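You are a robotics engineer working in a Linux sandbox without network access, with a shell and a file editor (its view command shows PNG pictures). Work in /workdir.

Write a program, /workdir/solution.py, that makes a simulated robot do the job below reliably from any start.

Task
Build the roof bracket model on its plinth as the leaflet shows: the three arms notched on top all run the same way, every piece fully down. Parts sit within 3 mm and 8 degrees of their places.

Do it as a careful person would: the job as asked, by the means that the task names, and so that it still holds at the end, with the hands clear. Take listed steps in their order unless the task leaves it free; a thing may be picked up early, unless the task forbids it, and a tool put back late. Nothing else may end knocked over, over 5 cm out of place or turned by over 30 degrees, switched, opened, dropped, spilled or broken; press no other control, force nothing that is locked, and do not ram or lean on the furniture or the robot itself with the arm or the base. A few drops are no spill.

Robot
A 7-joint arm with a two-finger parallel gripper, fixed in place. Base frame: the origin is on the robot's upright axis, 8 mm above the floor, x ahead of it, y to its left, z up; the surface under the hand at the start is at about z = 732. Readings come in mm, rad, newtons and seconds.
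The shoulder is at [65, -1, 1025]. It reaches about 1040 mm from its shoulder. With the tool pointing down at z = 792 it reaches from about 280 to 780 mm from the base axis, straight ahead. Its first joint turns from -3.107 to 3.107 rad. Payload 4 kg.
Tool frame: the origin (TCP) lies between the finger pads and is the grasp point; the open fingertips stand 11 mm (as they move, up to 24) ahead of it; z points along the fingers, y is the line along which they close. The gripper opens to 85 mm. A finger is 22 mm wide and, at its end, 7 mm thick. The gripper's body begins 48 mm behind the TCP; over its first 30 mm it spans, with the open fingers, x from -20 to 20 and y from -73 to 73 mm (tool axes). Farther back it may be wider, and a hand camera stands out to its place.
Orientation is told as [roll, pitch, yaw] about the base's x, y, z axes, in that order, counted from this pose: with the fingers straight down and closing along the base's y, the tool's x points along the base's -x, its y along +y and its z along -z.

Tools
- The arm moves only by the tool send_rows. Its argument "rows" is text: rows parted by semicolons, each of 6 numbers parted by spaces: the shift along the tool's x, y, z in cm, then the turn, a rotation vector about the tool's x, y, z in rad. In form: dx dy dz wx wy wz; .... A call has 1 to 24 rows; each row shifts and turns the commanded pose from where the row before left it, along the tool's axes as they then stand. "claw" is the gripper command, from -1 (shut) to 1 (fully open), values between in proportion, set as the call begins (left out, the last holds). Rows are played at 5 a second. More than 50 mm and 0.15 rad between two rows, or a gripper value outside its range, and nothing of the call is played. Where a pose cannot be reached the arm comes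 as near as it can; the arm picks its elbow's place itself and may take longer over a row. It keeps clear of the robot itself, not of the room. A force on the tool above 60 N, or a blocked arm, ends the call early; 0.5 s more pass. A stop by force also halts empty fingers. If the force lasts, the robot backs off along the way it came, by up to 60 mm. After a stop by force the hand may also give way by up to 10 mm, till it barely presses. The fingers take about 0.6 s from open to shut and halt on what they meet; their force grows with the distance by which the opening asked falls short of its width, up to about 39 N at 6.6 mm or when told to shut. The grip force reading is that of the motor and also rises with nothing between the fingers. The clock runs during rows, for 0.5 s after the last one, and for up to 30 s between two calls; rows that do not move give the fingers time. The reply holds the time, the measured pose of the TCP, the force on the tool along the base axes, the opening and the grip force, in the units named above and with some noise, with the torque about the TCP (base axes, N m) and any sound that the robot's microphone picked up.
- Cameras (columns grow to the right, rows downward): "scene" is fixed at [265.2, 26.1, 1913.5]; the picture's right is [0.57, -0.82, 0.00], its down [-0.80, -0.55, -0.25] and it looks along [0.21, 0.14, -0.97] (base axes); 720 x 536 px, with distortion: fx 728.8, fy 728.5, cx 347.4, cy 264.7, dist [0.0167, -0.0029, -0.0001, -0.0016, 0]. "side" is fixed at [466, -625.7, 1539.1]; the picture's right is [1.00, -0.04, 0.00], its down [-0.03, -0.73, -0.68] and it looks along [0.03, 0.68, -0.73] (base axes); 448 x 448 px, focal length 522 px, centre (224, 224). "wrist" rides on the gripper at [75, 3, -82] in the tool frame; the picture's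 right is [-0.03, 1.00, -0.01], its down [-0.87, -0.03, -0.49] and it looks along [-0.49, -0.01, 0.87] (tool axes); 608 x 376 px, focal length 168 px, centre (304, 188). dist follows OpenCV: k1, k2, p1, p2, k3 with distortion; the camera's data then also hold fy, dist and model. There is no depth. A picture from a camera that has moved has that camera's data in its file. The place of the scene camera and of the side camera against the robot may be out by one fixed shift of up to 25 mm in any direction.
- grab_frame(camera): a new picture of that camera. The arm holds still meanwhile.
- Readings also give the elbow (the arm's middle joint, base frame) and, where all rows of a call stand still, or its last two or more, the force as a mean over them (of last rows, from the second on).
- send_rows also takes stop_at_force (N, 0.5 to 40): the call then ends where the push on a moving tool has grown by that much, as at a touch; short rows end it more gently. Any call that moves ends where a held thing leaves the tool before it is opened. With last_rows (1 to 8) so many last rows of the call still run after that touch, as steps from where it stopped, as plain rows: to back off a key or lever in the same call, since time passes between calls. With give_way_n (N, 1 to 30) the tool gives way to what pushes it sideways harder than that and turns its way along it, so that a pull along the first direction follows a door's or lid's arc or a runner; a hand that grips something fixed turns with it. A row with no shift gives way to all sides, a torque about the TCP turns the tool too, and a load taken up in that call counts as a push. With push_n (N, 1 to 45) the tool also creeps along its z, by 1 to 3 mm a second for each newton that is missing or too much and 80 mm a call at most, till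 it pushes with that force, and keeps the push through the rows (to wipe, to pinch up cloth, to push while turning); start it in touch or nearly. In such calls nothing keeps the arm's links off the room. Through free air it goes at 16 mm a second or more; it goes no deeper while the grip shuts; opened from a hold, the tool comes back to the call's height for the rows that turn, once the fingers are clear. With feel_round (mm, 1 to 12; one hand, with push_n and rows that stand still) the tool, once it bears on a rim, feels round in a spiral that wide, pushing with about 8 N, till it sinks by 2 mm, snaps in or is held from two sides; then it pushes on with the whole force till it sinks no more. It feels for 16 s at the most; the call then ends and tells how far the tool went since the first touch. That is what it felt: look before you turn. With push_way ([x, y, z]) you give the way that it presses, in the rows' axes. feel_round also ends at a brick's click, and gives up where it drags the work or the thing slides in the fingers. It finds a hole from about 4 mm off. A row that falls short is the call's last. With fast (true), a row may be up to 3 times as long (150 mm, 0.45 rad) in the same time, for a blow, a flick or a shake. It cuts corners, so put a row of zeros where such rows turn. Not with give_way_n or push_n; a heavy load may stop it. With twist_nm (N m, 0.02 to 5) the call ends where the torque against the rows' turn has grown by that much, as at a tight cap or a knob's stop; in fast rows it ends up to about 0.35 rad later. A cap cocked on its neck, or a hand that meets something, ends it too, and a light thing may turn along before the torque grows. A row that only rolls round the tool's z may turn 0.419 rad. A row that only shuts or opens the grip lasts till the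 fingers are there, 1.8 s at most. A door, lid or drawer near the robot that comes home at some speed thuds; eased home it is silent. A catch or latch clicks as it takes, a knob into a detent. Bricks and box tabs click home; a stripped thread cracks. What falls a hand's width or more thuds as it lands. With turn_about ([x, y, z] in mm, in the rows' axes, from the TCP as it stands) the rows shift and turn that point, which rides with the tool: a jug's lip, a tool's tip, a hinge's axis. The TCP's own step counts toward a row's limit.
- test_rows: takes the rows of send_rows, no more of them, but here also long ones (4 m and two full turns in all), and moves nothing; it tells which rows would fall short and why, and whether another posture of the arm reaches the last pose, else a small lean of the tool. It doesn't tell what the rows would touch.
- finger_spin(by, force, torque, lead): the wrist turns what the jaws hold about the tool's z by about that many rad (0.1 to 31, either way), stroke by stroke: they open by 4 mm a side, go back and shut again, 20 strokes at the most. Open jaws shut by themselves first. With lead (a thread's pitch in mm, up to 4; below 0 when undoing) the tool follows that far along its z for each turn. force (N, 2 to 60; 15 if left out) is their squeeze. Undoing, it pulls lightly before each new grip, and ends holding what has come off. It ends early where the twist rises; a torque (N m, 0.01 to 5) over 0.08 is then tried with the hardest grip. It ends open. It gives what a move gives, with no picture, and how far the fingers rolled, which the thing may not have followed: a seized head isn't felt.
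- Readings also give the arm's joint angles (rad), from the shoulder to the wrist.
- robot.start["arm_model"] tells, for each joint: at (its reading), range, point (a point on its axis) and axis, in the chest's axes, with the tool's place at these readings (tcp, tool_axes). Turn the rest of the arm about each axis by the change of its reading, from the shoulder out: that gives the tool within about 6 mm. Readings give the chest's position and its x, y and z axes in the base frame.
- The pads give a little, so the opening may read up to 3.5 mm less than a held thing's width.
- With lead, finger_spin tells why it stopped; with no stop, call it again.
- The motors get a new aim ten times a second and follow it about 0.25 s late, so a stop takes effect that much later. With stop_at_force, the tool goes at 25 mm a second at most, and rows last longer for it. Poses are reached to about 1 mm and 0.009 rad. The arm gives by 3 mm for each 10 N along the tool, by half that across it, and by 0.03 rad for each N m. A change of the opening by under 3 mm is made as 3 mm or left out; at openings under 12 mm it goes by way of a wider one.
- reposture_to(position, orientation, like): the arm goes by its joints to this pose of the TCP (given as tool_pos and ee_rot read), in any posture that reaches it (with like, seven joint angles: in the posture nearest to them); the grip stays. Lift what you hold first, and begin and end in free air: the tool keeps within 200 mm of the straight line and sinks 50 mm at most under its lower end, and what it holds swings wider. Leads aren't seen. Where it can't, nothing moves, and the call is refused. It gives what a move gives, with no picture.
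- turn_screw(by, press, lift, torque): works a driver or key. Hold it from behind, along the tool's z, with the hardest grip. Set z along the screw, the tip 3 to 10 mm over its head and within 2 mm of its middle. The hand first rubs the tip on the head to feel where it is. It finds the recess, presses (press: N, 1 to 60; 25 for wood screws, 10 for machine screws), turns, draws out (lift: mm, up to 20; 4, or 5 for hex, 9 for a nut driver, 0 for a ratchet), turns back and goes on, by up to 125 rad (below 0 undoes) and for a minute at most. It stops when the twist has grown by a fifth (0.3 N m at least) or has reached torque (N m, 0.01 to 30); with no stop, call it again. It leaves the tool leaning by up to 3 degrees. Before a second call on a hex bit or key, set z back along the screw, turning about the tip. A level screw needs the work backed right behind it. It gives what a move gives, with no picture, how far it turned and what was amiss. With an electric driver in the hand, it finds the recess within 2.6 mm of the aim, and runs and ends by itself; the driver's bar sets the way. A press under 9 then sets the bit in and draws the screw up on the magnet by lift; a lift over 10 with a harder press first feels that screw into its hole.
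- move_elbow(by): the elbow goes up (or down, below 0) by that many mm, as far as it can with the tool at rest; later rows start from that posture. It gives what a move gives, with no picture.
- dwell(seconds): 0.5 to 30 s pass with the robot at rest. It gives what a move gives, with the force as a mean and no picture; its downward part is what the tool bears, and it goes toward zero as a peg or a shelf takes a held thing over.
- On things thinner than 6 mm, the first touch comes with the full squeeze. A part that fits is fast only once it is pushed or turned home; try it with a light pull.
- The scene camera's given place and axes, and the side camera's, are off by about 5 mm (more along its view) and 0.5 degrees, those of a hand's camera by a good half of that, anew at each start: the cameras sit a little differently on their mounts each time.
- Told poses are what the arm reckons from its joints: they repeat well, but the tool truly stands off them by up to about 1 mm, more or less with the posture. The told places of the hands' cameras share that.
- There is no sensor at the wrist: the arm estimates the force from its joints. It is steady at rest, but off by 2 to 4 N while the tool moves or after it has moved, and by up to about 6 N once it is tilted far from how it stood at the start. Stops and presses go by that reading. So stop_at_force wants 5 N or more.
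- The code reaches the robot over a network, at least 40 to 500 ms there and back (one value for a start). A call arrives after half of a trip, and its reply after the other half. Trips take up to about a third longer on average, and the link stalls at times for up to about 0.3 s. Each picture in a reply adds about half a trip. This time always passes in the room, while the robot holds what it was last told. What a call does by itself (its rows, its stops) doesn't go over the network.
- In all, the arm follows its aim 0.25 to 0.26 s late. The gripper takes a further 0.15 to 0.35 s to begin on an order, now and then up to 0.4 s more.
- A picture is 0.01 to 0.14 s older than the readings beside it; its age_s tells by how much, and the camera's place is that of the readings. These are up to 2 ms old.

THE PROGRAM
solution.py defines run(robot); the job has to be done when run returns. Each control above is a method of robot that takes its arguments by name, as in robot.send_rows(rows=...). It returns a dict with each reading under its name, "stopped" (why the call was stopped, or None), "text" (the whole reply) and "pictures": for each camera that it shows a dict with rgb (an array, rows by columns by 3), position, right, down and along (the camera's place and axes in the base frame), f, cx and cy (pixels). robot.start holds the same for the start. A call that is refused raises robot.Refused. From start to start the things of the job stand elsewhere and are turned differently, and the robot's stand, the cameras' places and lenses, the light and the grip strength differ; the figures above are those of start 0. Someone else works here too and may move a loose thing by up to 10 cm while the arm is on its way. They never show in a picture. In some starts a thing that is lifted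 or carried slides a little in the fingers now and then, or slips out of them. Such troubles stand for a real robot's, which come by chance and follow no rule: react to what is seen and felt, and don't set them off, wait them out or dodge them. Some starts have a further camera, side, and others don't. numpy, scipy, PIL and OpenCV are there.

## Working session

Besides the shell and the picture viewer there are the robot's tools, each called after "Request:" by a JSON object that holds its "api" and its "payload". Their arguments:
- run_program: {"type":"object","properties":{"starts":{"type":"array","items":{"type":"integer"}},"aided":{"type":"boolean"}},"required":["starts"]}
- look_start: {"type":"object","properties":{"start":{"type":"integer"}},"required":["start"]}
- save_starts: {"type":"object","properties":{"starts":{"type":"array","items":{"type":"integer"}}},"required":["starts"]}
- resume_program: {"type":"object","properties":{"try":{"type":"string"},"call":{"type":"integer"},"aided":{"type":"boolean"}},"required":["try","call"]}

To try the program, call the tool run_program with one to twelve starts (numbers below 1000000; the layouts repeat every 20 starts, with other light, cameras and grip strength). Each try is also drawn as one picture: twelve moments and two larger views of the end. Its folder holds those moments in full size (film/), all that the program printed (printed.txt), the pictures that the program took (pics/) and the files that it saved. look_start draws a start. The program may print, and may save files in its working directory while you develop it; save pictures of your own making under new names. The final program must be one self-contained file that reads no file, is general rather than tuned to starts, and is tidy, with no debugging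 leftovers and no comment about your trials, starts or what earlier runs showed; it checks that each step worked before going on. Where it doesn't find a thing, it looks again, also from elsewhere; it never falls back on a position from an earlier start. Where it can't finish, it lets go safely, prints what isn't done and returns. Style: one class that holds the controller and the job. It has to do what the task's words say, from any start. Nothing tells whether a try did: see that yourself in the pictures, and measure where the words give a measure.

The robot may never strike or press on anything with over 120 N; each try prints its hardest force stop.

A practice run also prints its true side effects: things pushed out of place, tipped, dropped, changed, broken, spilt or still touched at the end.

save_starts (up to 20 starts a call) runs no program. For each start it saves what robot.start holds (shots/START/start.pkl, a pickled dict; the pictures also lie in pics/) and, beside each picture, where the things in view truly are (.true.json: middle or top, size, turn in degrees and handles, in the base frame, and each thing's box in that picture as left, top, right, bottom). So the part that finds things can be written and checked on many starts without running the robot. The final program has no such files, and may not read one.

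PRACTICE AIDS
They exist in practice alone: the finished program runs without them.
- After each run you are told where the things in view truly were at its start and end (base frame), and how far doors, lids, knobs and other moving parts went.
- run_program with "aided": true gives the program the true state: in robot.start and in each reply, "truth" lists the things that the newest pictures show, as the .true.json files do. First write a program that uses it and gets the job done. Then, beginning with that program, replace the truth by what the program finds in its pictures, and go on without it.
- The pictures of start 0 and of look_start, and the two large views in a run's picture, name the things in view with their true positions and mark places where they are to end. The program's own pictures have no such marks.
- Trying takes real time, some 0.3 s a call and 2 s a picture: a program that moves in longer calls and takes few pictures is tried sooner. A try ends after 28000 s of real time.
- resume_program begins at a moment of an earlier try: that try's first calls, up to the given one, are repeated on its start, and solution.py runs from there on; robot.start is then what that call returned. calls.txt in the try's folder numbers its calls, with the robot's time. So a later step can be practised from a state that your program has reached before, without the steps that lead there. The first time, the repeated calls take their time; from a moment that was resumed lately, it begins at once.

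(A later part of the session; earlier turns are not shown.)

```bash
cd /workdir && sed -n 1,560p p2.py
```

```text
# ---------------------------------------------------------------- the job

class Builder:
    """Holds the arm's controller, what is known of the table, and the building steps."""

    TOOL_ZERO = np.diag([-1.0, 1, -1, 1])
    TOOL_DOWN = np.diag([1.0, -1, -1, 1])
    WRIST_REACH = (258.0, 716.0)
    SURVEY_HEIGHT = 300.0
    SWEEPS = ((530, 1), (600, -1), (430, 1))
    CLOSE_RANGE = 235.0
    ROLL_OVER = 0.72

    def __init__(self, robot):
        self.robot = robot
        start = robot.start
        model = start["arm_model"]
        joints = np.array(model["point"] + [model["tcp"]]) + start["chest position"]
        self.shoulder = np.r_[joints[0, :2], joints[1, 2]]
        self.links = norm(np.diff(joints[[1, 3, 5, 7]], axis=0), axis=1)
        self.held = None
        self.note(start)
        self.aim, self.lags = self.tool, []
        self.mount = None
        self.camera_fix = np.eye(4)
        self.table, self.scale, self.table_colour = TABLE_GUESS, 1.0, None
        self.plinth = self.leaflet = self.table_outline = None
        self.loose, self.places, self.hints = [], [], []
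        self.shaken = False

    def shape(self, kind):
        return shape_of(kind, round(self.scale, 4))

    def middle(self, piece):
        return apply(piece.pose, self.shape(piece.kind).middle)

    def model(self):
        """The plinth and the pieces that stand on it."""
        return [piece for piece in [self.plinth] + [place.piece for place in self.places] if piece]

    def forget(self, piece):
        self.loose = [other for other in self.loose if other is not piece]

    # ------------------------------------------------------------ moving

    def note(self, reply):
        self.tool = pose(reply["tool_pos"], Rotation.from_euler("xyz", reply["ee_rot"]).as_rotvec())
        self.tool = self.aim = self.tool @ self.TOOL_ZERO
        self.width, self.joints = reply["grip_width"], np.array(reply["joint angles"])
        self.force = np.array(reply["wrist_force"])
        if self.held and (self.width < self.held.width - 4 or "left the tool" in reply["text"]):
            kind, self.held = self.held.kind, None
            self.hints.append(np.r_[self.tool[:2, 3], self.table])
            raise RuntimeError(f"the {kind} slipped out of the fingers")

    def move(self, *goals, step=45.0, rest=0, **options):
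        """Moves straight through the poses. False if the robot stopped on the way."""
        rows, now = [], self.aim
        for goal in goals:
            change = offset(now, goal)
            count = int(max(norm(change[:3]) / step, norm(change[3:]) / 0.14)) + 1
            for _ in range(count):
                rows.append(np.r_[change[:3] @ now[:3, :3] / 10, change[3:] @ now[:3, :3]] / count)
                now = moved(now, change[:3] / count, change[3:] / count)
        rows += [np.zeros(6)] * rest
        lags, self.lags = self.lags if step <= 6 else [], []
        for first in range(0, len(rows), 24):
            text = ";".join(" ".join(f"{x:.5f}" for x in row) for row in rows[first:first + 24])
            reply = self.robot.send_rows(rows=text, **options)
            self.note(reply)
            if reply["stopped"]:
                return False
            if "out of reach" in reply["text"]:
                raise RuntimeError("the arm fell short of a pose")
        self.aim, self.lags = now, lags + [offset(self.tool, now)]
        return True

    def creep(self, goal, force=7, longest_step=6):
        """Moves gently to a pose, making up for the arm's mean error in its last short moves."""
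        lag = np.sum(self.lags + [np.zeros(6)], axis=0) / (len(self.lags) + 0.25)
        goal = moved(goal, np.clip(lag[:3], -4, 4), lag[5] * UP)
        step = np.clip(norm(offset(self.aim, goal)[:3]) / 5, 1, longest_step)
        return self.move(goal, step=step, stop_at_force=force)

    def settle(self, goal):
        """Comes down to a pose, anew from another side while the joints' friction leaves it off."""
        for attempt, tolerance in enumerate((0.35, 0.4, 0.45, 0.55)):
            if not self.creep(goal):
                return False
            if apart(self.tool, goal) < tolerance:
                return True
            self.creep(moved(goal, 4 * UP + 2 * heading(2.4 * attempt)))
        return self.creep(goal)

    def set_opening(self, width):
        self.move(self.aim, claw=float(np.clip(2 * width / FULL_OPEN - 1, -1, 1)))

    def posture(self, tool):
        """Joint angles, elbow and wrist for a pose with the elbow up; None near a limit."""
        upper, fore, hand = self.links
        wrist = apply(tool, (0, 0, -hand))
        line = wrist - self.shoulder
        if not self.WRIST_REACH[0] - 3 < norm(line) < self.WRIST_REACH[1] + 3:
            return None
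        bearing = np.arctan2(line[1], line[0])
        bend = np.arccos((line @ line - upper ** 2 - fore ** 2) / (2 * upper * fore))
        lean = np.arccos(line[2] / norm(line)) - np.arctan2(fore * np.sin(bend),
                                                            upper + fore * np.cos(bend))
        rest = pose(turn=(0, -lean - bend, 0)) @ spin(-bearing) @ tool
        twist, nod = np.arctan2(rest[1, 2], rest[0, 2]), tilt_of(rest)
        roll = wrap(PI - np.arctan2(rest[2, 1], -rest[2, 0]))
        if abs(twist) > 1.5 or not 0.12 < nod < 1.95 or abs(roll) > 2.7:
            return None
        elbow = self.shoulder + upper * (np.sin(lean) * heading(bearing) + np.cos(lean) * UP)
        return Record(joints=[bearing, lean, 0.0, bend, -twist, nod, roll], elbow=elbow,
                      wrist=wrist, strain=(roll / 2.7) ** 4 + twist ** 2 / 3)

    def to_polar(self, tool):
        """Bearing, radius, height, roll and two leans of a pose, as seen from the shoulder."""
        line = tool[:3, 3] - self.shoulder
        bearing = np.arctan2(line[1], line[0])
        local = spin(-bearing) @ tool @ self.TOOL_DOWN
        axis = np.cross(UP, local[:3, 2])
        lean = axis * tilt_of(local) / max(norm(axis), 1e-9)
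        roll = yaw_of(pose(turn=-lean) @ local)
        return np.array([bearing, norm(line[:2]), tool[2, 3], roll, lean[0], lean[1]])

    def from_polar(self, bearing, radius, height, roll, *lean):
        spot = np.r_[self.shoulder[:2], height] + radius * heading(bearing)
        return (pose(spot, bearing * UP) @ pose(turn=(*lean, 0) if lean else (0, 0, 0))
                @ spin(roll) @ self.TOOL_DOWN)

    def into_reach(self, tool):
        """The pose, drawn in or pushed out level so that the wrist can be there."""
        line = apply(tool, (0, 0, -self.links[2])) - self.shoulder
        limits = np.sqrt(np.maximum(np.square(self.WRIST_REACH) - line[2] ** 2, 240 ** 2))
        level = norm(line[:2])
        return moved(tool, np.r_[line[:2], 0] * (np.clip(level, *limits) / level - 1))

    def obstacles(self, pieces):
        """Points on the given pieces and on the leaflet."""
        clouds = [apply(piece.pose, self.shape(piece.kind).skin) for piece in pieces]
        if self.leaflet is not None:
            shares = list(product(np.linspace(-0.03, 1.03, 36), np.linspace(0, 1.04, 26)))
            clouds.append(apply(self.leaflet, sheet_points(shares)))
        return np.vstack(clouds + [np.zeros((1, 3))])

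    def surroundings(self, but=None):
        return self.obstacles([piece for piece in self.model() + self.loose if piece is not but])

    def clearance(self, tool, width, points, held=None):
        """Room between the arm and the points or the table; below 0 if it can't be there."""
        arm = self.posture(tool)
        if arm is None:
            return -1.0
        forearm = arm.elbow - arm.wrist
        high = points[points[:, 2] > arm.wrist[2] - 100] - arm.wrist
        nearest = np.clip(high @ forearm / (forearm @ forearm), 0, 1)[:, None] * forearm
        room = norm(high - nearest, axis=1).min(initial=200) - 55
        bodies = [(tool, hand_boxes(width, margin=5))]
        if held:
            shape = self.shape(held.kind)
            bodies.append((tool @ held.grip, [(shape.low, shape.high)]))
        for frame, boxes in bodies:
            local = apply(inv(frame), points)
            local = local[(abs(local[:, 0]) < 165) & (abs(local[:, 1]) < 110)]
            for low, top in boxes:
                lowest = frame[2, 3] + np.minimum(low * frame[2, :3], top * frame[2, :3]).sum()
                room = min(room, lowest - self.table, box_distance(local, low, top))
        return room

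    def way_through(self, stops, height):
        """Poses round the base through four stops, rising to a height between the middle two."""
        corners = [self.to_polar(stops[i]) for i in (0, 1, 1, 2, 2, 3)]
        for corner in corners[2:4]:
            corner[2] = max(corner[2], height)
        for a, b in zip(corners, corners[1:]):
            change = b - a
            length = norm(change[:3] * (max(a[1], b[1]), 1, 1))
            turn = abs(change[0] + change[3]) + norm(change[4:])
            count = int(np.ceil(max(length / 30, turn / 0.13)))
            for i in range(count):
                yield self.into_reach(self.from_polar(*(a + change * (i + 1) / count)))

    def route(self, start, goal, width, held, points):
        """The lowest way that keeps clear of the points, if need be out from under the model."""
        ends = [self.clearance(self.into_reach(end), width, points, held) for end in (start, goal)]
        enough, best, most = min([15] + [end for end in ends if end > 0]) - 1, None, 0
        centre = self.plinth.pose if self.plinth else start
        for reaches in sorted(product((0, 70, 140), repeat=2), key=sum):
            outs = [moved(end, reach * heading(np.arctan2(*offset(centre, end)[1::-1])))
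                    for end, reach in zip((start, goal), reaches)]
            for height in np.arange(min(start[2, 3], goal[2, 3]), self.table + 450, 30):
                way, room = [], 99
                for tool in self.way_through([start, *outs, goal], height):
                    way.append(tool)
                    room = min(room, self.clearance(tool, width, points, held))
                    if room <= most:
                        break
                else:
                    best, most = way[:-1] + [goal], room
                    if most >= enough:
                        return best
        return best

    def travel(self, goal):
        way = self.route(self.aim, goal, self.width, self.held, self.surroundings())
        if way is None:
            raise RuntimeError("there is no clear way for the hand")
        if not self.move(*way, rest=1):
            raise RuntimeError("the hand was stopped on its way")
        if abs(self.joints[2]) > 0.55 and not self.held:
            self.raise_elbow()
            self.move(goal, rest=1)

    def raise_elbow(self):
        try:
            self.note(self.robot.move_elbow(by=150))
        except self.robot.Refused:
            pass

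    # ------------------------------------------------------------ looking

    def look(self):
        picture = self.robot.grab_frame(camera="wrist")["pictures"]["wrist"]
        axes = Rotation.from_matrix(np.c_[picture["right"], picture["down"], picture["along"]])
        told = pose(picture["position"], axes.as_rotvec())
        if self.mount is None:
            self.mount = inv(self.tool) @ told
        image = picture["rgb"].astype(np.float32)
        contrast = cv2.GaussianBlur(image - 0.6 * image.mean(2, keepdims=True), (0, 0), 0.6)
        return Record(rgb=picture["rgb"], contrast=contrast, focal=picture["f"],
                      centre=np.array([picture["cx"], picture["cy"]]) - 0.5, told=told,
                      camera=told @ self.camera_fix, tool=told @ inv(self.mount), width=self.width)

    def blockers(self, view, but=None):
        """The solids of the model and of the held piece, which may hide edges."""
        pairs = [(piece.kind, piece.pose) for piece in self.model() if piece is not but]
        if self.held and self.held is not but:
            pairs.append((self.held.kind, view.tool @ self.held.grip))
        return [(self.shape(kind).faces, where) for kind, where in pairs]

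    def sweep(self, radius, side):
        """Pictures from high up along an arc over the work, taken as they are asked for."""
        scene = self.robot.start["pictures"]["scene"]
        drop = (self.table - scene["position"][2]) / scene["along"][2]
        line = scene["position"] + drop * scene["along"] - self.shoulder
        bearings = np.arctan2(line[1], line[0]) + np.linspace(-1.05, 1.05, 8)
        if self.to_polar(self.aim)[0] > bearings.mean():
            bearings = bearings[::-1]
        height = self.table + self.SURVEY_HEIGHT
        if self.plinth is None:
            unwind = np.clip(self.joints[6], -1.6, 1.6) - self.joints[6]
            self.move(moved(self.aim, max(0, height - self.aim[2, 3]) * UP, unwind * UP))
        self.set_opening(14)
        for bearing in bearings:
            self.travel(self.from_polar(bearing, radius, height, side * PI / 2))
            yield self.look()

    def measure_table_colour(self, view):
        steps = np.linspace(-150, 150, 30)
        below = np.stack(np.meshgrid(steps, steps, [0]), -1)[:, :, 0]
        pixels = sample(view.rgb, project(view, below + np.r_[view.tool[:2, 3], self.table]))
        pixels = pixels.reshape(-1, 3).astype(np.float32)
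        order = np.argsort(pixels.sum(1))
        self.table_colour = np.median(pixels[order[len(order) // 2:]], axis=0)

    def patches(self, view, mask, least, most):
        """The middles of a mask's patches that lie near the table and have such an area."""
        count, labels, stats, _ = cv2.connectedComponentsWithStats(mask.astype(np.uint8))
        eye, found = view.camera[:3, 3], []
        for index in range(1, count):
            if stats[index, cv2.CC_STAT_AREA] < 30:
                continue
            spots = onto_level(view, np.argwhere(labels == index)[:, ::-1], self.table + 18)
            depth, height = (spots - eye) @ view.camera[:3, 2], eye[2] - self.table - 18
            areas = depth ** 3 / (height * view.focal ** 2)
            spot = np.average(spots, axis=0, weights=areas)
            if (least < areas.sum() < most and norm(spot[:2] - eye[:2]) < 1.3 * height
                    and 170 < norm(spot[:2] - self.shoulder[:2]) < 1000):
                found.append((areas.sum(), np.r_[spot[:2], self.table]))
        return [spot for _, spot in sorted(found, key=lambda pair: -pair[0])]

    def find_plinth(self, views, scales):
        """The best fit of the plinth in any of the views, with its scale and view, or None."""
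        fits = []
        for view in views:
            hand = hand_mask(view)
            stone = cv2.blur(colour_maps(view, self.table_colour)[STONE] * ~hand, (3, 3)) > 0.6
            core = cv2.blur(stone.astype(np.float32), (21, 21)) > 0.8
            evidence = np.where(hand, 0, 2.0 * stone - 1).astype(np.float32)
            for spot, scale in product(self.patches(view, core, 3000, 32000), scales):
< truncated lines 295-305 >
...let where its drawings show as ink and its blanks as paper."""
        inks = []
        for view in views:
            grey = cv2.GaussianBlur(view.rgb.min(2).astype(np.float32), (0, 0), 1)
            paper = cv2.morphologyEx(grey, cv2.MORPH_CLOSE, np.ones((41, 41)))
            ink = np.clip(4 * (paper - grey) / (paper + 20) - 0.4, 0, 1) * ~hand_mask(view)
            inks.append(cv2.GaussianBlur(ink, (0, 0), 4))
        marks = sheet_points(DRAWINGS + BLANKS)

        def best_of(spots, yaws):
            results = []
            for yaw in yaws:
                points = spots[:, None] + apply(spin(yaw), marks)
                ink = np.sqrt(0.05 + sum(sample(image, project(view, points))
                                         for view, image in zip(views, inks)))
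                scores = ink[:, :len(DRAWINGS)].mean(1) - ink[:, len(DRAWINGS):].mean(1)
                results.append((scores.max(), yaw, spots[scores.argmax()]))
            return max(results, key=lambda result: result[0])

        bearing = self.to_polar(self.plinth.pose @ self.TOOL_DOWN)[0]
        behind = pose(np.r_[self.plinth.pose[:2, 3], self.table], bearing * UP)
        area = apply(behind, box(np.arange(0, 480, 12), np.arange(-380, 380, 12), [0]))
        _, yaw, spot = best_of(area, bearing + np.arange(-0.9, 0.9, 0.06))
        near = box(np.arange(-14, 15, 2), np.arange(-14, 15, 2), [0])
        score, yaw, spot = best_of(spot + near, yaw + np.arange(-0.07, 0.075, 0.01))
        return pose(spot, yaw * UP) if score > 0.15 else None

    def calibrate(self, views, reaches):
        """Fits the plinth's place and size and the camera's seat on the hand to all views."""
        spread = np.array([20, 20, 15, 0.2, 0.06, 3, 3, 3, 0.005, 0.005, 0.005])
        for reach in reaches:
            rows, origin = [], self.plinth.pose[:3, 3]
            for view in views:
                edges = find_edges(view, self.shape("plinth"), self.plinth.pose, [], reach)
                if edges:
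                    arms, slopes = edges.spots - origin, edges.slopes @ view.camera[:3, :3]
                    rows.append(np.c_[edges.slopes, np.cross(arms, edges.slopes)[:, 2],
                                      (arms * edges.slopes).sum(1), -slopes,
                                      np.cross(slopes, apply(inv(view.camera), edges.spots)),
                                      edges.miss, edges.weight])
            rows = np.vstack(rows)
            drift = np.r_[np.zeros(5), offset(np.eye(4), self.camera_fix)]
            step = robust_step(rows[:, :11], rows[:, 11], rows[:, 12], spread, drift, reach)
            self.plinth.pose = moved(self.plinth.pose, step[:3], step[3] * UP)
            self.scale *= 1 + step[4]
            self.camera_fix = self.camera_fix @ pose(step[5:8], step[8:])
            for view in views:
                view.camera = view.told @ self.camera_fix
        self.table = self.plinth.pose[2, 3]

    def outline_guesses(self, view, evidence, kind, spot, turns):
        """The likeliest poses that cover a spot, for a piece that lies turned in one of these ways."""
        shape, guesses = self.shape(kind), []
        for turn in turns:
            period = symmetry(kind) if norm(turn) in (0, PI) else 2 * PI
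            count = int(period / min(0.27, 8 / shape.radius)) + 1
            poses = [resting_pose(shape, turn, period * i / count, spot) for i in range(count)]
            matches = match_outline(view, evidence, shape, poses, 10 + shape.radius / 2)
            covers = np.array([match.cover for match in matches])
            peaks = (covers >= np.roll(covers, 1)) & (covers >= np.roll(covers, -1))
            peaks |= kind == "column" and not any(turn)
            for match in [matches[i] for i in np.argsort(-covers) if peaks[i]][:9]:
                near = apply(inv(match.pose), [spot + 10 * UP])
                if match.fill > 0.2 and box_distance(near, shape.low, shape.high) < 25:
                    guesses.append(Record(**vars(match), kind=kind, tipped=any(turn)))
        most = max([guess.cover for guess in guesses], default=0)
        return [guess for guess in guesses if guess.cover > (0.8 if guess.tipped else 0.6) * most]

    def recognise(self, view, colours, hidden, colour, spot):
        """The piece of that colour that best explains the picture near a spot, or None."""
        evidence = (np.maximum(2 * colours[colour], 0.7 * colours[:STONE].max(0)) - 1) * ~hidden
        sights, pieces = [(view, self.blockers(view))], []
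        distance = norm(spot - view.camera[:3, 3])
        for kind in [kind for kind in COLOUR if COLOUR[kind] == colour]:
            turns = resting_turns(kind)[:None if distance < self.CLOSE_RANGE else 1]
            for guess in self.outline_guesses(view, evidence, kind, spot, turns):
                fit = fit_pose(sights, self.shape(kind), guess.pose,
                               (5, 5, 0.3, 0.002, 0.002, 0.3), (3, 2, 1.5, 1.5))
                if fit.support > 0.55:
                    pieces.append(Record(**vars(guess) | vars(fit), view=view, range=distance))
        most = max([piece.cover for piece in pieces], default=1)
        return max(pieces, default=None,
                   key=lambda piece: piece.support + 0.5 * piece.cover / most - 0.04 * piece.tipped)

    def upright(self, piece):
        return tilt_of(piece.pose) < 0.1 and piece.pose[2, 3] < self.table + 4

    def measure_again(self, view, colours, hidden, piece):
        """A loose piece as a closer picture shows it, or None."""
        if piece.range:
            spot = np.r_[self.middle(piece)[:2], self.table]
            return self.recognise(view, colours, hidden, COLOUR[piece.kind], spot)
        fit = fit_pose([(view, self.blockers(view))], self.shape(piece.kind), piece.pose,
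                       (2, 2, 0.3, 0.01, 0.01, 0.05))
        if fit.support > 0.5:
            return Record(**vars(fit), kind=piece.kind, view=view, range=piece.range)
        return None

    def showing(self, view, colours, hidden, piece):
        """The share of a piece that is in view, and the share of that which has its colour."""
        shape = self.shape(piece.kind)
        pixels = project(view, apply(piece.pose, shape.middle + 0.9 * (shape.skin - shape.middle)))
        share = sample((~hidden).astype(np.float32), pixels[None]).mean()
        region = silhouette(view, shape.solids, piece.pose) & ~hidden
        return share, colours[COLOUR[piece.kind]][region].sum() / max(region.sum(), 1)

    def update_table(self, view):
        """Brings the list of loose pieces up to date with a picture."""
        colours, hidden = colour_maps(view, self.table_colour), hand_mask(view)
        for piece in self.model()[1:]:
            if self.showing(view, colours, hidden, piece)[0] > 0:
                hidden |= silhouette(view, self.shape(piece.kind).solids, piece.pose, 2)
        for shares in DRAWINGS:
            corners = sheet_points(shares + box((-0.1, 0.1), (-0.12, 0.17), [0])[:, :2])
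            if apply(inv(view.camera) @ self.leaflet, corners)[:, 2].min() > 10:
                hidden |= silhouette(view, [corners], self.leaflet)
        explained = hidden.copy()

        def keep(piece):
            self.loose.append(piece)
            explained[silhouette(view, self.shape(piece.kind).solids, piece.pose, 3)] = True

        known, self.loose = self.loose, []
        for piece in known:
            share, coloured = self.showing(view, colours, hidden, piece)
            spot = np.r_[self.middle(piece)[:2], self.table]
            line = spot - view.camera[:3, 3]
            if share < 0.02:
                self.loose.append(piece)
            elif share < 0.5 or norm(line[:2]) > -1.3 * line[2]:
                keep(piece)
            elif coloured > 0.35:
                if norm(line) < max(self.CLOSE_RANGE, 0.9 * piece.range):
                    fresh = self.measure_again(view, colours, hidden, piece)
                    if fresh and (share > 0.85 or family(fresh.kind) == family(piece.kind)):
                        piece = fresh
                keep(piece)
        for colour in (RED, GREEN, BLUE, ORANGE):
            tried, tinted = [], surrounded(colours[colour] > 0.9, colours[STONE:].max(0), 0.12)
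            while spots := [spot for spot in self.patches(view, tinted & ~explained, 300, 22000)
                            if all(norm(spot - other) > 3 for other in tried)]:
                tried.append(spots[0])
                piece = self.recognise(view, colours * ~explained, hidden, colour, spots[0])
                if piece:
                    share, coloured = self.showing(view, colours, hidden, piece)
                    alone = all(norm(self.middle(piece) - self.middle(other)) > 18
                                for other in self.loose)
                    if share > 0.8 and coloured > 0.5 and alone:
                        keep(piece)
            clear = surrounded(tinted & ~explained, colours[STONE:].max(0) * ~hidden, 0.5)
            self.hints += self.patches(view, clear, 450, 12000)

    def evidence_for(self, view, kind, but=None):
        """How well each pixel agrees with a piece of a kind being there, from -1 to 1."""
        colours, hand = colour_maps(view, self.table_colour), hand_mask(view)
        evidence = (2 * colours[COLOUR[kind]] - 1) * ~hand
        for piece in self.model()[1:] + self.loose:
            if piece is not but and self.showing(view, colours, hand, piece)[0] > 0:
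                region = silhouette(view, self.shape(piece.kind).solids, piece.pose, 1)
                top = 0.1 if COLOUR[piece.kind] == COLOUR[kind] else 1
                evidence[region] = np.clip(evidence[region], -0.3, top)
        return evidence

    def find_fallen(self, kind, spot, views):
        """A piece that lies in any way near a spot, also on other things, or None."""
        shape = self.shape(kind)
        fit = search_pose([(view, self.blockers(view)) for view in views],
                          [self.evidence_for(view, kind) for view in views], shape,
                          pose(spot - shape.middle), (70, 70, 35, PI, PI, PI))
        piece = Record(**vars(fit), kind=kind, view=None, range=0)
        alone = all(norm(self.middle(piece) - self.middle(other)) > 12
                    for other in self.loose + self.model() if other.kind == kind)
        return piece if fit.support > 0.55 and fit.seen > 40 and alone else None

    def look_at(self, spot, distance=170.0, unlike=()):
        """Takes a picture of a spot from a clear pose, turned away from the given poses."""
        points, options = self.surroundings(), []
        bearing, _, _, roll_now, _, _ = self.to_polar(moved(self.aim, spot - self.aim[:3, 3]))
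        for extra, lean, roll in product((0, 50, 110), (0, -0.3, -0.55, 0.3),
                                         np.linspace(-2.4, 2.4, 9)):
            tool = self.from_polar(bearing, 0, 0, roll, 0, lean)
            sight = apply(tool @ self.mount, (0, -0.15 * (distance + extra), distance + extra))
            tool = moved(tool, spot - sight)
            alike = sum(max(0, 1.2 - norm(offset(tool, other)[3:])) for other in unlike)
            options.append((extra / 25 + 4 * abs(lean) + abs(roll - roll_now) / 3 + 4 * alike, tool))
        for _, tool in sorted(options, key=lambda option: option[0]):
            if self.clearance(tool, self.width, points, self.held) > 12:
                self.travel(tool)
                return self.look()
        raise RuntimeError("the camera can't get a view of a piece")

    def look_round(self, spot, count, distance=170.0):
        views = []
        for _ in range(count):
            views.append(self.look_at(spot, distance, [view.tool for view in views]))
        return views

    def survey(self):
        """Finds the plinth, the leaflet and the pieces, and calibrates the hand camera."""
        views = []
        for radius, side in self.SWEEPS:
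            views += self.sweep(radius, side)
            self.measure_table_colour(views[3])
            found = self.find_plinth(views, (0.9, 0.95, 1.0, 1.05, 1.1))
            if found:
                self.plinth, self.scale = Record(kind="plinth", pose=found.pose), found.scale
                self.calibrate([found.view], (3, 2))
                self.calibrate(views, (9, 7, 5, 3, 2))
                self.leaflet = self.find_leaflet(views)
                if self.leaflet is not None:
                    break
        else:
            raise RuntimeError("the plinth and the leaflet were not both found")
        self.set_opening(FULL_OPEN)
        close, centre = [], self.plinth.pose[:3, 3]
        bearing, points = self.to_polar(self.plinth.pose @ self.TOOL_DOWN)[0], self.surroundings()
        for roll, height, aside, *lean in ((2.3, 170, 60, 0, 0), (1.5, 115, 0, 0.3, 0),
                                           (0.8, 105, -40, 0, 0), (0, 115, 0, -0.3, 0),
                                           (-0.8, 105, 40, 0, 0), (-1.5, 115, 0, 0.3, 0),
                                           (-2.3, 170, -60, 0, 0)):
            tool = self.from_polar(bearing, 0, 0, roll, *lean)
            tool = self.into_reach(moved(tool, centre - apply(tool, (15, aside, height))))
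            if self.clearance(tool, FULL_OPEN, points) > 25:
                self.travel(tool)
                close.append(self.look())
        self.calibrate(views + close, (9, 7, 5, 3, 2, 1.5, 1.5))
        for view in views + close:
            self.update_table(view)
        corners = self.obstacles(self.model() + self.loose)
        corners = corners[corners[:, 2] < self.table + 10, :2]
        self.table_outline = ConvexHull(corners).equations

    # ------------------------------------------------------------ picking

    def holds_on(self, piece, to_build):
        """Where the pads can take a piece: the axis they close along, its width there, the spot.

        Holds to build with keep the fingers off the slot or crossing that takes the piece.
        A tipped arm is held by its upper edge, so that it can be rolled out of the fingers.
        """
        if piece.kind == "column":
            return [(axis, 44, (0, 0, 30)) for axis in (0, 1)]
        if piece.kind == "cap":
            return [(0, 54, (0, -5, 16)), (0, 54, (0, 5, 16)), (1, 54, (-5, 0, 16)), (1, 54, (5, 0, 16))]
        if piece.kind == "block":
            ends = [] if to_build else [(0, 32, (0, -5, 13)), (0, 32, (0, 5, 13))]
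            return [(1, 32, (0, 0, 14))] + ends
        if to_build:
            return [(1, 20, (x, 0, 23)) for x in (-26, 26)]
        spots = [x for x in (-26, 26, -55, 55, -90, 90) if abs(x) < HALF_LENGTH[family(piece.kind)] - 30]
        if tilt_of(piece.pose) < 0.8:
            return [(1, 20, (x, 0, 16)) for x in spots]
        edge = 11 * np.sign(piece.pose[2, 1])
        return [(2, 28, (x, edge, 14)) for x in spots] + [(1, 20, (x, 0, -1)) for x in spots]

    def grips(self, piece, to_build):
```

```bash
cd /workdir && sed -n 560,1108p p2.py
```

```text
    def grips(self, piece, to_build):
        """Ways to grip a piece where it lies, easiest first."""
        pitches = np.arange(-3, 4) * 0.14 if to_build else np.arange(-10, 11) * PI / 28
        rolls = (0,) if to_build else np.arange(-4, 5) * 0.1
        options = []
        for (axis, width, spot), way in product(self.holds_on(piece, to_build), (-1, 1)):
            closing, width = way * piece.pose[:3, axis], width * self.scale
            if piece.kind == "column" and tilt_of(piece.pose) > 0.8:
                closing = way * heading(np.arctan2(piece.pose[0, 2], -piece.pose[1, 2]))
            if abs(closing[2]) > 0.6:
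                continue
            across = heading(np.arctan2(closing[0], -closing[1]))
            above = pose(apply(piece.pose, np.array(spot) * self.scale))
            above[:3, :3] = np.c_[across, closing, np.cross(across, closing)]
            for pitch, roll in product(pitches, rolls):
                depth = 8 - 8 * min(abs(pitch), 0.5) - (width / 2 + 10) * abs(roll)
                tool = (above @ pose(turn=(0, pitch, 0)) @ pose(turn=(roll, 0, 0))
                        @ pose((0, 0, depth - tip_ahead(width))))
                if arm := self.posture(tool):
                    cost = norm(spot[:2]) / 20 + 5 * abs(pitch) + 15 * abs(roll) + arm.strain
                    options.append(Record(kind=piece.kind, tool=tool, width=width, cost=cost,
                                          grip=inv(tool) @ piece.pose))
        return sorted(options, key=lambda option: option.cost)

    def free_grips(self, grips, points):
        """Those of the grips that the hand has room for, each with the opening to come with."""
        for grip in grips:
            for spare in (18, 7):
                grip.opening = grip.width + spare
                stages = [(grip.tool, grip.opening, None), (grip.tool, grip.width, None),
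                          (grip.tool @ pose((0, 0, -30)), grip.opening, None),
                          (self.hover(grip), grip.opening, None),
                          (moved(grip.tool, 25 * UP), grip.width, None),
                          (self.lifted(grip.tool), grip.width, grip)]
                if all(self.clearance(self.into_reach(tool), width, points, held) > 2
                       for tool, width, held in stages):
                    yield grip
                    break

    def seat_for(self, grip, places, points):
        """The place and the pose on it that suit a piece so gripped best, or None."""
        options = []
        for place, turn in product(places, np.arange(0, 6, symmetry(grip.kind))):
            tool = self.plinth.pose @ place.pose @ spin(turn) @ inv(grip.grip)
            if all(self.clearance(moved(tool, rise * UP), grip.width + 8, points) > 0.5
                   for rise in (0, 45)):
                options.append((self.posture(tool).strain, place, turn))
        return min(options, key=lambda option: option[0])[1:] if options else None

    def building_grip(self, piece, places, around, on_model):
        """A grip that takes an upright piece straight to one of the places, or None."""
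        if tilt_of(piece.pose) > 0.2:
            return None
        return next((grip for grip in self.free_grips(self.grips(piece, True), around)
                     if self.seat_for(grip, places, on_model)), None)

    def hover(self, grip):
        return self.into_reach(grip.tool @ pose((-12, 0, -65)))

    def lifted(self, tool):
        return self.into_reach(moved(tool, 50 * UP))

    def sight_from_above(self, piece, grip):
        """The piece and its pose as seen from over the grip, or None if it lies otherwise now."""
        self.set_opening(grip.opening)
        self.travel(self.hover(grip))
        view = self.look()
        self.update_table(view)
        for other, turn in product(self.loose, np.arange(0, 6, symmetry(piece.kind))):
            change = offset(piece.pose, other.pose @ spin(turn))
            if (other.view is view and other.kind == piece.kind
                    and norm(change[:3]) < 12 and norm(change[3:]) < 0.3):
                return other, other.pose @ spin(turn)
        self.forget(piece)
        self.hints.append(self.middle(piece))
        return None

    def pick(self, piece, grip):
        """Grips a piece, checks the hold and lifts it. False if it did not lie as expected."""
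        sighting = self.sight_from_above(piece, grip)
        if sighting is None:
            return False
        piece, where = sighting
        tool = where @ inv(grip.grip)
        if self.clearance(tool, grip.opening, self.surroundings(but=piece)) < 0.5:
            return False
        self.forget(piece)
        self.hints.append(self.middle(piece))
        if (self.creep(tool @ pose((0, 0, -32)), 12, 12) and self.creep(tool @ pose((0, 0, -6)), 9)
                and self.still_there(piece) and self.creep(tool, 9)):
            self.set_opening(grip.width - 7)
            if abs(self.width - grip.width) < 4:
                self.held = Record(kind=piece.kind, width=self.width,
                                   grip=self.squared(piece.kind, inv(self.tool) @ where))
                self.move(moved(self.aim, 12 * UP), step=4)
                self.move(self.lifted(tool), step=15)
                return True
            self.set_opening(grip.opening)
        self.move(tool @ pose((0, 0, -32)), self.hover(grip))
        self.update_table(self.look())
        return False

    def still_there(self, piece):
        view = self.look()
        fit = fit_pose([(view, self.blockers(view))], self.shape(piece.kind), piece.pose,
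                       (1, 1, 0.5, 0.01, 0.01, 0.03))
        return fit.support > 0.45

    def squared(self, kind, grip):
        """A piece's pose in the tool frame once the pads have centred and squared it."""
        if kind != "column":
            axis = grip[:3, np.abs(grip[1, :3]).argmax()]
            grip = moved(grip, turn=np.cross(axis * np.sign(axis[1]), (0, 1, 0)))
        return moved(grip, (0, -apply(grip, self.shape(kind).middle)[1], 0))

    def let_go(self, opening):
        """Opens the fingers and draws the hand back."""
        self.held = None
        self.set_opening(opening)
        self.move(self.into_reach(self.aim @ pose((0, 0, -25))), step=10)
        self.move(self.into_reach(moved(self.aim, 35 * UP)))

    def free_spots(self, near, taken):
        """Open spots of the table within easy reach and away from the model, nearest first."""
        spots = [np.r_[self.shoulder[:2], self.table] + radius * heading(bearing)
                 for radius in range(360, 661, 30) for bearing in np.arange(-PI, PI, 30 / radius)]
        spots = [spot for spot in spots if norm(spot - self.plinth.pose[:3, 3]) > 205
                 and (self.table_outline @ np.r_[spot[:2], 1]).max() < -25
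                 and norm(taken[:, :2] - spot[:2], axis=1).min() > 55]
        return sorted(spots, key=lambda spot: norm(spot - near))

    def lies_for(self, kind, now):
        """The turns in which a piece so posed may be laid down, most upright first."""
        tilt = tilt_of(now)
        turns = [turn for turn in resting_turns(kind) if norm(turn) < tilt + 0.2]
        if is_bar(kind) and tilt > 0.8:
            turns.append((round(tilt / (PI / 2)) * PI / 2 - self.ROLL_OVER, 0, 0))
        return sorted(turns, key=norm)

    def can_lay(self, grip, turn):
        """Whether the hand stays above the table when it lays a piece down so turned."""
        tool = resting_pose(self.shape(grip.kind), turn, 0, np.zeros(3)) @ inv(grip.grip)
        corners = np.vstack([box(*zip(*each)) for each in hand_boxes(grip.width + 5, 5)])
        return tool[2, 2] < -0.4 and apply(tool, corners)[:, 2].min() > 0.6

    def parking(self, grip, start, turn, points):
        """A tool pose that lays a piece so gripped down in the open, so turned, or None."""
        shape, low = self.shape(grip.kind), points[points[:, 2] < self.table + 40]
        twins = np.arange(0, 6, symmetry(grip.kind)) if any(turn) else [0]
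        turns = [offset(np.eye(4), pose(turn=turn) @ spin(twin))[3:] for twin in twins]
        turns = [turn for turn in turns if self.can_lay(grip, turn)]
        for turn, spot in product(turns, self.free_spots(start[:3, 3], low) if turns else []):
            options = []
            for yaw in np.arange(0, 2 * PI, PI / 8):
                where = resting_pose(shape, turn, yaw, spot)
                tool = where @ inv(grip.grip)
                outline = np.c_[apply(where, shape.corners)[:, :2], np.ones(len(shape.corners))]
                arm = self.posture(tool)
                if (arm and (outline @ self.table_outline.T).max() < 0
                        and box_distance(apply(inv(where), low), shape.low, shape.high) > 30):
                    options.append((arm.strain + norm(offset(start, tool)[3:]) / 5, tool))
            for _, tool in sorted(options, key=lambda option: option[0])[:4]:
                away = self.into_reach(tool @ pose((0, 0, -40)))
                if (min(self.clearance(end, grip.width + 5, points) for end in (tool, away)) > 0.5
                        and self.route(self.lifted(start), self.lifted(tool), grip.width, grip, points)):
                    return tool
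        return None

    def set_down(self):
        """Puts the held piece down on a free spot of the table, as upright as the grip allows."""
        held, points = self.held, self.surroundings()
        start = moved(self.aim, -50 * UP)
        for turn in self.lies_for(held.kind, self.tool @ held.grip):
            tool = self.parking(held, start, turn, points)
            if tool is not None:
                break
        else:
            raise RuntimeError(f"there is no free spot for the {held.kind}")
        self.travel(self.lifted(tool))
        if self.creep(moved(tool, 5 * UP), 8):
            self.creep(moved(tool, -8 * UP), 6, 1)
        piece = Record(kind=held.kind, pose=tool @ held.grip, range=np.inf, view=None)
        self.hints.append(self.middle(piece))
        if turn in resting_turns(held.kind):
            self.loose.append(piece)
            self.let_go(held.width + 10)
        else:
            self.roll_over(piece)
        self.update_table(self.look_at(self.middle(piece)))

    def roll_over(self, piece):
        """Lets go of an arm that stands on an edge and pushes it over with the upper finger."""
        back = heading(yaw_of(piece.pose) + PI / 2)
        back *= -np.sign(back @ self.tool[:3, 2])
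        width, self.held = self.held.width, None
        self.set_opening(width + 3.5)
        self.creep(moved(self.aim, self.scale * (10 * back + 1.5 * UP)), 12, 1.5)
        self.creep(moved(self.aim, self.scale * (10 * back + 2.5 * UP)), 12, 1.5)
        self.let_go(width + 3.5)

    def shift_piece(self, piece):
        """Moves a piece that is tipped, far off or hemmed in to where it is easy to take."""
        points = self.surroundings(but=piece)
        grips = list(self.free_grips(self.grips(piece, False), points))
        for turn, grip in product(self.lies_for(piece.kind, piece.pose), grips):
            held = Record(kind=grip.kind, width=grip.width, grip=self.squared(grip.kind, grip.grip))
            if self.parking(held, grip.tool, turn, points) is not None:
                if self.pick(piece, grip):
                    self.measure_held(self.look())
                    self.set_down()
                return
        raise RuntimeError(f"the hand can't get at the {piece.kind}")

    # ------------------------------------------------------------ building

    def plan_places(self):
        """Lists the leaflet's steps, with each piece's pose on the plinth."""
        steps = [[("column", 0, 0, SEAT["plinth"])], [("cap", 0, 0, SEAT["plinth"] + SEAT["column"])]]
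        level = SEAT["plinth"] + SEAT["column"] + SEAT["cap"]
        for tier in HALF_LENGTH:
            steps += [[("lower " + tier, 0, 0, level)], [("upper " + tier, PI / 2, 0, level)]]
            if tier in PEG_AT:
                level += SEAT[tier]
                steps.append([("block", i * PI / 2, PEG_AT[tier], level) for i in range(4)])
                level += SEAT["block"]
        self.places = [Record(step=number, kind=kind, piece=None,
                              pose=spin(yaw) @ pose(self.scale * np.array([out, 0, height])))
                       for number, step in enumerate(steps) for kind, yaw, out, height in step]

    def bearers(self, place):
        """The pieces that carry and guide the piece at a place."""
        back = 2 if place.kind == "block" or "upper" in place.kind else 1
        return [other.piece for other in self.places
                if place.step - back <= other.step < place.step] or [self.plinth]

    def seat_pose(self, place):
        """Where a piece has to go, given how the pieces under it really sit."""
        nominal = self.plinth.pose @ place.pose
        under = [inv(nominal) @ piece.pose for piece in self.bearers(place)]
        if place.kind == "block":
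            arm = max(under, key=lambda each: abs(each[0, 0]))
            peg = apply(arm, (np.sign(arm[0, 0]) * norm(place.pose[:2, 3]), 0, 28))
            shift, yaw = peg[:2], wrap(yaw_of(arm), PI)
        elif len(under) < 4:
            shift, yaw = apply(under[0], 30 * UP)[:2], wrap(yaw_of(under[0]), PI / 2)
            play = 0.04 if place.kind == "cap" else 0.008
            yaw -= np.clip(yaw, -play, play)
        else:
            spots = np.array([apply(each, 18 * UP) for each in under[:4]])
            spots = spots[np.argsort(spots[:, 0])]
            shift = np.array([spots[1:3, 0].mean(), spots[[0, 3], 1].mean()])
            yaw = np.arctan2(*(spots[3] - spots[0])[1::-1])
        if "upper" in place.kind:
            notch = apply(under[-1], 20 * UP)
            shift = np.array([notch[0], (notch[1] + shift[1]) / 2])
        return nominal @ pose(np.r_[shift, 0], yaw * UP)

    def measure_bearers(self, place, views):
        for piece in self.bearers(place):
            sights = [(view, self.blockers(view, but=piece)) for view in views]
            fit = fit_pose(sights, self.shape(piece.kind), piece.pose,
                           (1, 1, 0.3 if piece.kind == "block" else 1, 1e-4, 1e-4, 0.03),
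                           (3, 2, 1.5, 1.5))
            if fit.support > 0.45:
                piece.pose = fit.pose
            elif fit.seen > 40:
                raise RuntimeError(f"the {piece.kind} is not where it was")

    def measure_held(self, view):
        """Measures how the piece sits in the fingers. False if it has slid since last seen."""
        held, sights, axes = self.held, [(view, [])], view.tool[:3, :3]
        shape, before = self.shape(held.kind), view.tool @ held.grip
        twist = 0.05 if held.kind == "column" else 0.005
        fit = fit_pose(sights, shape, before, (2, 0.5, 0.5, 0.003, 0.01, twist), axes=axes)
        free = fit_pose(sights, shape, before, (5, 0.5, 5, 0.003, 0.2, twist),
                        (6, 4, 3, 2, 1.5, 1.5), axes)
        if max(fit.support, free.support) < 0.66:
            free = search_pose(sights, [self.evidence_for(view, held.kind)], shape, before,
                               (20, 0.6, 20, 0.006, 0.5, 2 * twist), axes)
        if free.support > fit.support + 0.07:
            fit = free
        if fit.support < 0.5:
            raise RuntimeError(f"the {held.kind} sits askew in the fingers")
        held.grip = inv(view.tool) @ fit.pose
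        return norm(apply(before, shape.corners) - apply(fit.pose, shape.corners), axis=1).max() < 2

    def line_up(self, places):
        """Brings the held piece to just above a place. Gives the place and the piece's turn."""
        kind = self.held.kind
        for _ in range(4):
            points = self.surroundings()
            choice = self.seat_for(self.held, places, points)
            if choice is None:
                break
            place, turn = choice
            high = self.depth(kind) + (36 if "upper" in kind else 25)
            above = self.tool_over(place, turn, high)
            shifts = [(-10, 32, 0), (-10, -32, 0)] if is_bar(kind) else [(-35, 0, 0), (0, 45, 0)]
            asides = [moved(above, above[:3, :3] @ shift * (1, 1, 0)) for shift in shifts]
            self.travel(next((tool for tool in asides
                              if self.clearance(tool, self.width, points, self.held) > 6), above))
            views = [self.look()]
            if not self.measure_held(views[0]):
                continue
            self.measure_bearers(place, views)
            self.move(self.tool_over(place, turn, high), step=12)
            if all(self.creep(self.tool_over(place, turn, self.depth(kind) + gap))
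                   for gap in (14, 6)):
                views.append(self.look())
                if self.measure_held(views[1]):
                    self.measure_bearers(place, views)
                    return choice
            self.move(moved(self.aim, 25 * UP), step=10)
        raise RuntimeError(f"the {kind} can't be lined up as it is held")

    def depth(self, kind):
        """How far a piece sinks from where it first meets the model."""
        return self.scale * (14 if "upper" in kind else SINK[family(kind)])

    def tool_over(self, place, turn, height, pull=0.15):
        """The tool pose with the piece so high over its seat, pulled towards the leaflet's place."""
        seat = self.seat_pose(place)
        astray = offset(seat, self.plinth.pose @ place.pose)
        seat = moved(seat, np.clip(astray[:3], -pull, pull) + height * UP,
                     np.clip(astray[5], -pull / 60, pull / 60) * UP)
        return seat @ spin(turn) @ inv(self.held.grip)

    def lower_home(self, place, turn):
        """Lowers the held piece onto its seat, feeling to each side if it catches.

        A block goes only halfway down its peg, since a push on an arm's end tips the model.
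        """
        kind, depth = self.held.kind, self.depth(self.held.kind)
        if not self.creep(self.tool_over(place, turn, depth + 3)):
            return False
        if kind == "block":
            return (self.settle(self.tool_over(place, turn, depth + 0.3))
                    and self.creep(self.tool_over(place, turn, depth / 2 + 0.8), 5))
        for shift in ((0, 0, 0), (0.7, 0, 0), (-0.7, 0, 0), (0, 0.7, 0), (0, -0.7, 0)):
            shift = spin(yaw_of(self.tool))[:3, :3] @ shift
            entry = self.scale * SINK[family(kind)] - 4.5
            self.creep(moved(self.tool_over(place, turn, depth + 1), shift))
            if self.creep(moved(self.tool_over(place, turn, entry), shift), 8, 1.2):
                self.creep(self.tool_over(place, turn, -4, pull=0.8), 7, 1)
            if self.tool[2, 3] < self.tool_over(place, turn, 2.5)[2, 3]:
                return True
            self.move(moved(self.aim, 2 * UP), step=1)
        return False

    def put_on(self, places):
        """Lines the held piece up, lowers it home, lets go and checks how it sits."""
        held = self.held
        for _ in range(2):
            place, turn = self.line_up(places)
            if self.lower_home(place, turn):
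                break
            self.move(moved(self.aim, (self.depth(held.kind) + 10) * UP), step=4)
        else:
            raise RuntimeError(f"the {held.kind} does not go down")
        place.piece = Record(kind=held.kind, pose=self.seat_pose(place))
        self.let_go(held.width + 9)
        self.inspect(place)
        if held.kind == "block":
            self.square_block(place, turn, held)

    def square_block(self, place, turn, grip):
        """Turns a block that fell askew on its peg along its arm, by closing the fingers on it."""
        for _ in range(3):
            seat = self.seat_pose(place)
            astray = offset(seat, place.piece.pose)
            if abs(astray[5]) < 0.03:
                break
            tool = moved(seat, np.r_[astray[:2] / 2, 2]) @ spin(turn) @ inv(grip.grip)
            self.travel(moved(tool, 30 * UP))
            if self.creep(moved(tool, 6 * UP)) and self.settle(tool):
                self.set_opening(grip.width - 1)
            self.let_go(grip.width + 9)
            self.inspect(place)

    def is_seated(self, place, views):
        """Whether the pictures show a piece fully down in its place; None if they hardly show it."""
        piece, shape = place.piece, self.shape(place.kind)
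        sights = [(view, self.blockers(view, but=piece)) for view in views]
        fits = [fit_pose(sights, shape, piece.pose @ spin(turn), (1.5, 1.5, 0.4, 1e-4, 1e-4, 0.06))
                for turn in ((0, -0.2, 0.2) if place.kind == "block" else (0,))]
        level = max(fits, key=lambda fit: fit.score)
        if level.seen < 40:
            return None
        free = fit_pose(sights, shape, level.pose, (3, 3, 3, 0.1, 0.1, 0.1))
        fit = free if free.support > level.support + 0.1 else level
        corners = apply(inv(self.plinth.pose @ place.pose) @ fit.pose, shape.corners) - shape.corners
        if fit.support < 0.55 or corners[:, 2].max() > 3.5 or norm(corners.mean(0)[:2]) > 4:
            return False
        piece.pose = level.pose
        return True

    def inspect(self, place):
        """Checks a piece just put on; one that sits wrong counts as loose again."""
        views = [self.look()]
        if self.is_seated(place, views):
            return
        spot = self.middle(place.piece)
        views += self.look_round(spot, 2)
        if not self.is_seated(place, views):
            place.piece = None
            self.hints.append(spot)
            raise RuntimeError(f"the {place.kind} does not sit in its place")

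    def check_model(self):
        """Looks the model over from the top down and strikes off pieces that left their places."""
        top = max(self.middle(piece)[2] for piece in self.model())
        views = self.look_round(np.r_[self.plinth.pose[:2, 3], top], 3, 220)
        self.follow_plinth(views)
        for step in sorted({place.step for place in self.places if place.piece}, reverse=True):
            layer = [place for place in self.places if place.step == step]
            for place in layer:
                if place.piece and self.is_seated(place, views) is False:
                    self.hints.append(self.middle(place.piece))
                    place.piece = None
            if any(place.piece for place in layer) and not layer[0].kind.startswith("lower"):
                break
        for view in views:
            self.update_table(view)

    def follow_plinth(self, views):
        """Finds the plinth anew, and with it the model, if it has been moved."""
        sights = [(view, self.blockers(view, but=self.plinth)) for view in views]
        shape, spread = self.shape("plinth"), (3, 3, 0.1, 1e-4, 1e-4, 0.05)
        fit = fit_pose(sights, shape, self.plinth.pose, spread)
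        if fit.support < 0.5:
            found = self.find_plinth(views, [round(self.scale, 4)])
            if found is None:
                raise RuntimeError("the plinth is not where it was")
            fit = fit_pose(sights, shape, moved(found.pose, (self.table - found.pose[2, 3]) * UP), spread)
        turn = yaw_of(fit.pose) - yaw_of(self.plinth.pose)
        change = fit.pose @ spin(wrap(turn, PI / 2) - turn) @ inv(self.plinth.pose)
        if apart(fit.pose, self.plinth.pose) > 2 or abs(wrap(turn, PI / 2)) > 0.02:
            for piece in self.model():
                piece.pose = change @ piece.pose

    def make_room(self):
        """Shifts one piece that the growing model would put out of the hand's way."""
        blocks = sorted((piece for piece in self.loose if piece.kind == "block"),
                        key=lambda piece: apart(piece.pose, self.plinth.pose))
        waiting = [place for place in self.places if not place.piece]
        pairs = list(zip(blocks, [place for place in waiting if place.kind == "block"]))
        pairs += [(piece, place) for piece in self.loose for place in waiting
                  if is_bar(piece.kind) and place.kind == "upper " + family(piece.kind)]
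        for piece, place in pairs:
            if place.step <= waiting[0].step + 1 or apart(piece.pose, self.plinth.pose) > 200:
                continue
            future = [Record(kind=other.kind, pose=self.plinth.pose @ other.pose)
                      for other in self.places if other.step <= place.step and other is not place]
            points = self.obstacles([self.plinth] + future)
            if next(self.free_grips(self.grips(piece, True), points), None) is None:
                self.shift_piece(piece)
                return True
        return False

    def unseen(self):
        """The kinds of which fewer pieces are known than the model still needs."""
        needed = [place.kind for place in self.places if not place.piece]
        known = [family(piece.kind) for piece in self.loose]
        return [kind for kind in dict.fromkeys(needed)
                if known.count(family(kind)) < [family(each) for each in needed].count(family(kind))]

    def follow_hints(self):
        """Looks closely where a piece fell or something unexplained showed, the latest first."""
        visited = []
        while self.hints and self.unseen() and len(visited) < 5:
            spot = self.hints.pop()
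            if all(norm(spot - other) > 30 for other in visited):
                visited.append(spot)
                spot = np.r_[spot[:2], max(spot[2], self.table + 20)]
                views = self.look_round(spot, 3, 190)
                for view in views:
                    self.update_table(view)
                found = [self.find_fallen(kind, spot, views) for kind in self.unseen()]
                if any(found):
                    self.loose.append(max(filter(None, found), key=lambda piece: piece.score))

    def search(self):
        """Looks for the pieces that are not accounted for, in the end all over the table."""
        self.follow_hints()
        for radius, side in self.SWEEPS:
            if self.unseen():
                for view in self.sweep(radius, side):
                    self.update_table(view)
                    if not self.unseen():
                        break
                self.follow_hints()
        if self.unseen():
            raise RuntimeError(f"a {self.unseen()[0]} can't be found")

    def candidates(self, kind):
        """Loose pieces that are or may be of a kind, the likeliest and nearest to the model first."""
        pieces = [piece for piece in self.loose if piece.kind == kind
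                  or family(piece.kind) == family(kind) and piece.range > self.CLOSE_RANGE]
        return sorted(pieces, key=lambda piece: (piece.kind != kind,
                                                 apart(piece.pose, self.plinth.pose)))

    def advance(self):
        """Does the next thing that the model needs."""
        waiting = [place for place in self.places if not place.piece]
        places = [place for place in waiting if place.step == waiting[0].step]
        kind = places[0].kind
        if not self.unseen():
            self.hints = []
        if self.shaken:
            self.shaken = False
            self.check_model()
        elif self.held:
            self.set_down()
        elif self.unseen():
            self.search()
        elif strays := [piece for piece in self.loose if not self.upright(piece)]:
            self.shift_piece(max(strays, key=lambda piece: self.middle(piece)[2]))
        elif not self.candidates(kind):
            for piece in [piece for piece in self.loose if family(piece.kind) == family(kind)]:
                self.forget(piece)
        elif not self.make_room():
            piece = self.candidates(kind)[0]
            around = self.surroundings(but=piece)
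            grip = self.building_grip(piece, places, around, self.obstacles(self.model()))
            if piece.kind != kind or (grip is None and piece.range > self.CLOSE_RANGE):
                self.update_table(self.look_at(self.middle(piece)))
                piece.range = self.CLOSE_RANGE
            elif grip is None:
                self.shift_piece(piece)
            elif self.pick(piece, grip):
                self.put_on(places)

    def run(self):
        self.survey()
        self.plan_places()
        setbacks = 0
        for _ in range(60):
            if all(place.piece for place in self.places) or setbacks > 5:
                break
            try:
                self.advance()
            except RuntimeError as trouble:
                setbacks, self.shaken = setbacks + 1, True
                print(f"Setback: {trouble}.")
        print("Missing:", [place.kind for place in self.places if not place.piece])


def run(robot):
    Builder(robot).run()
```

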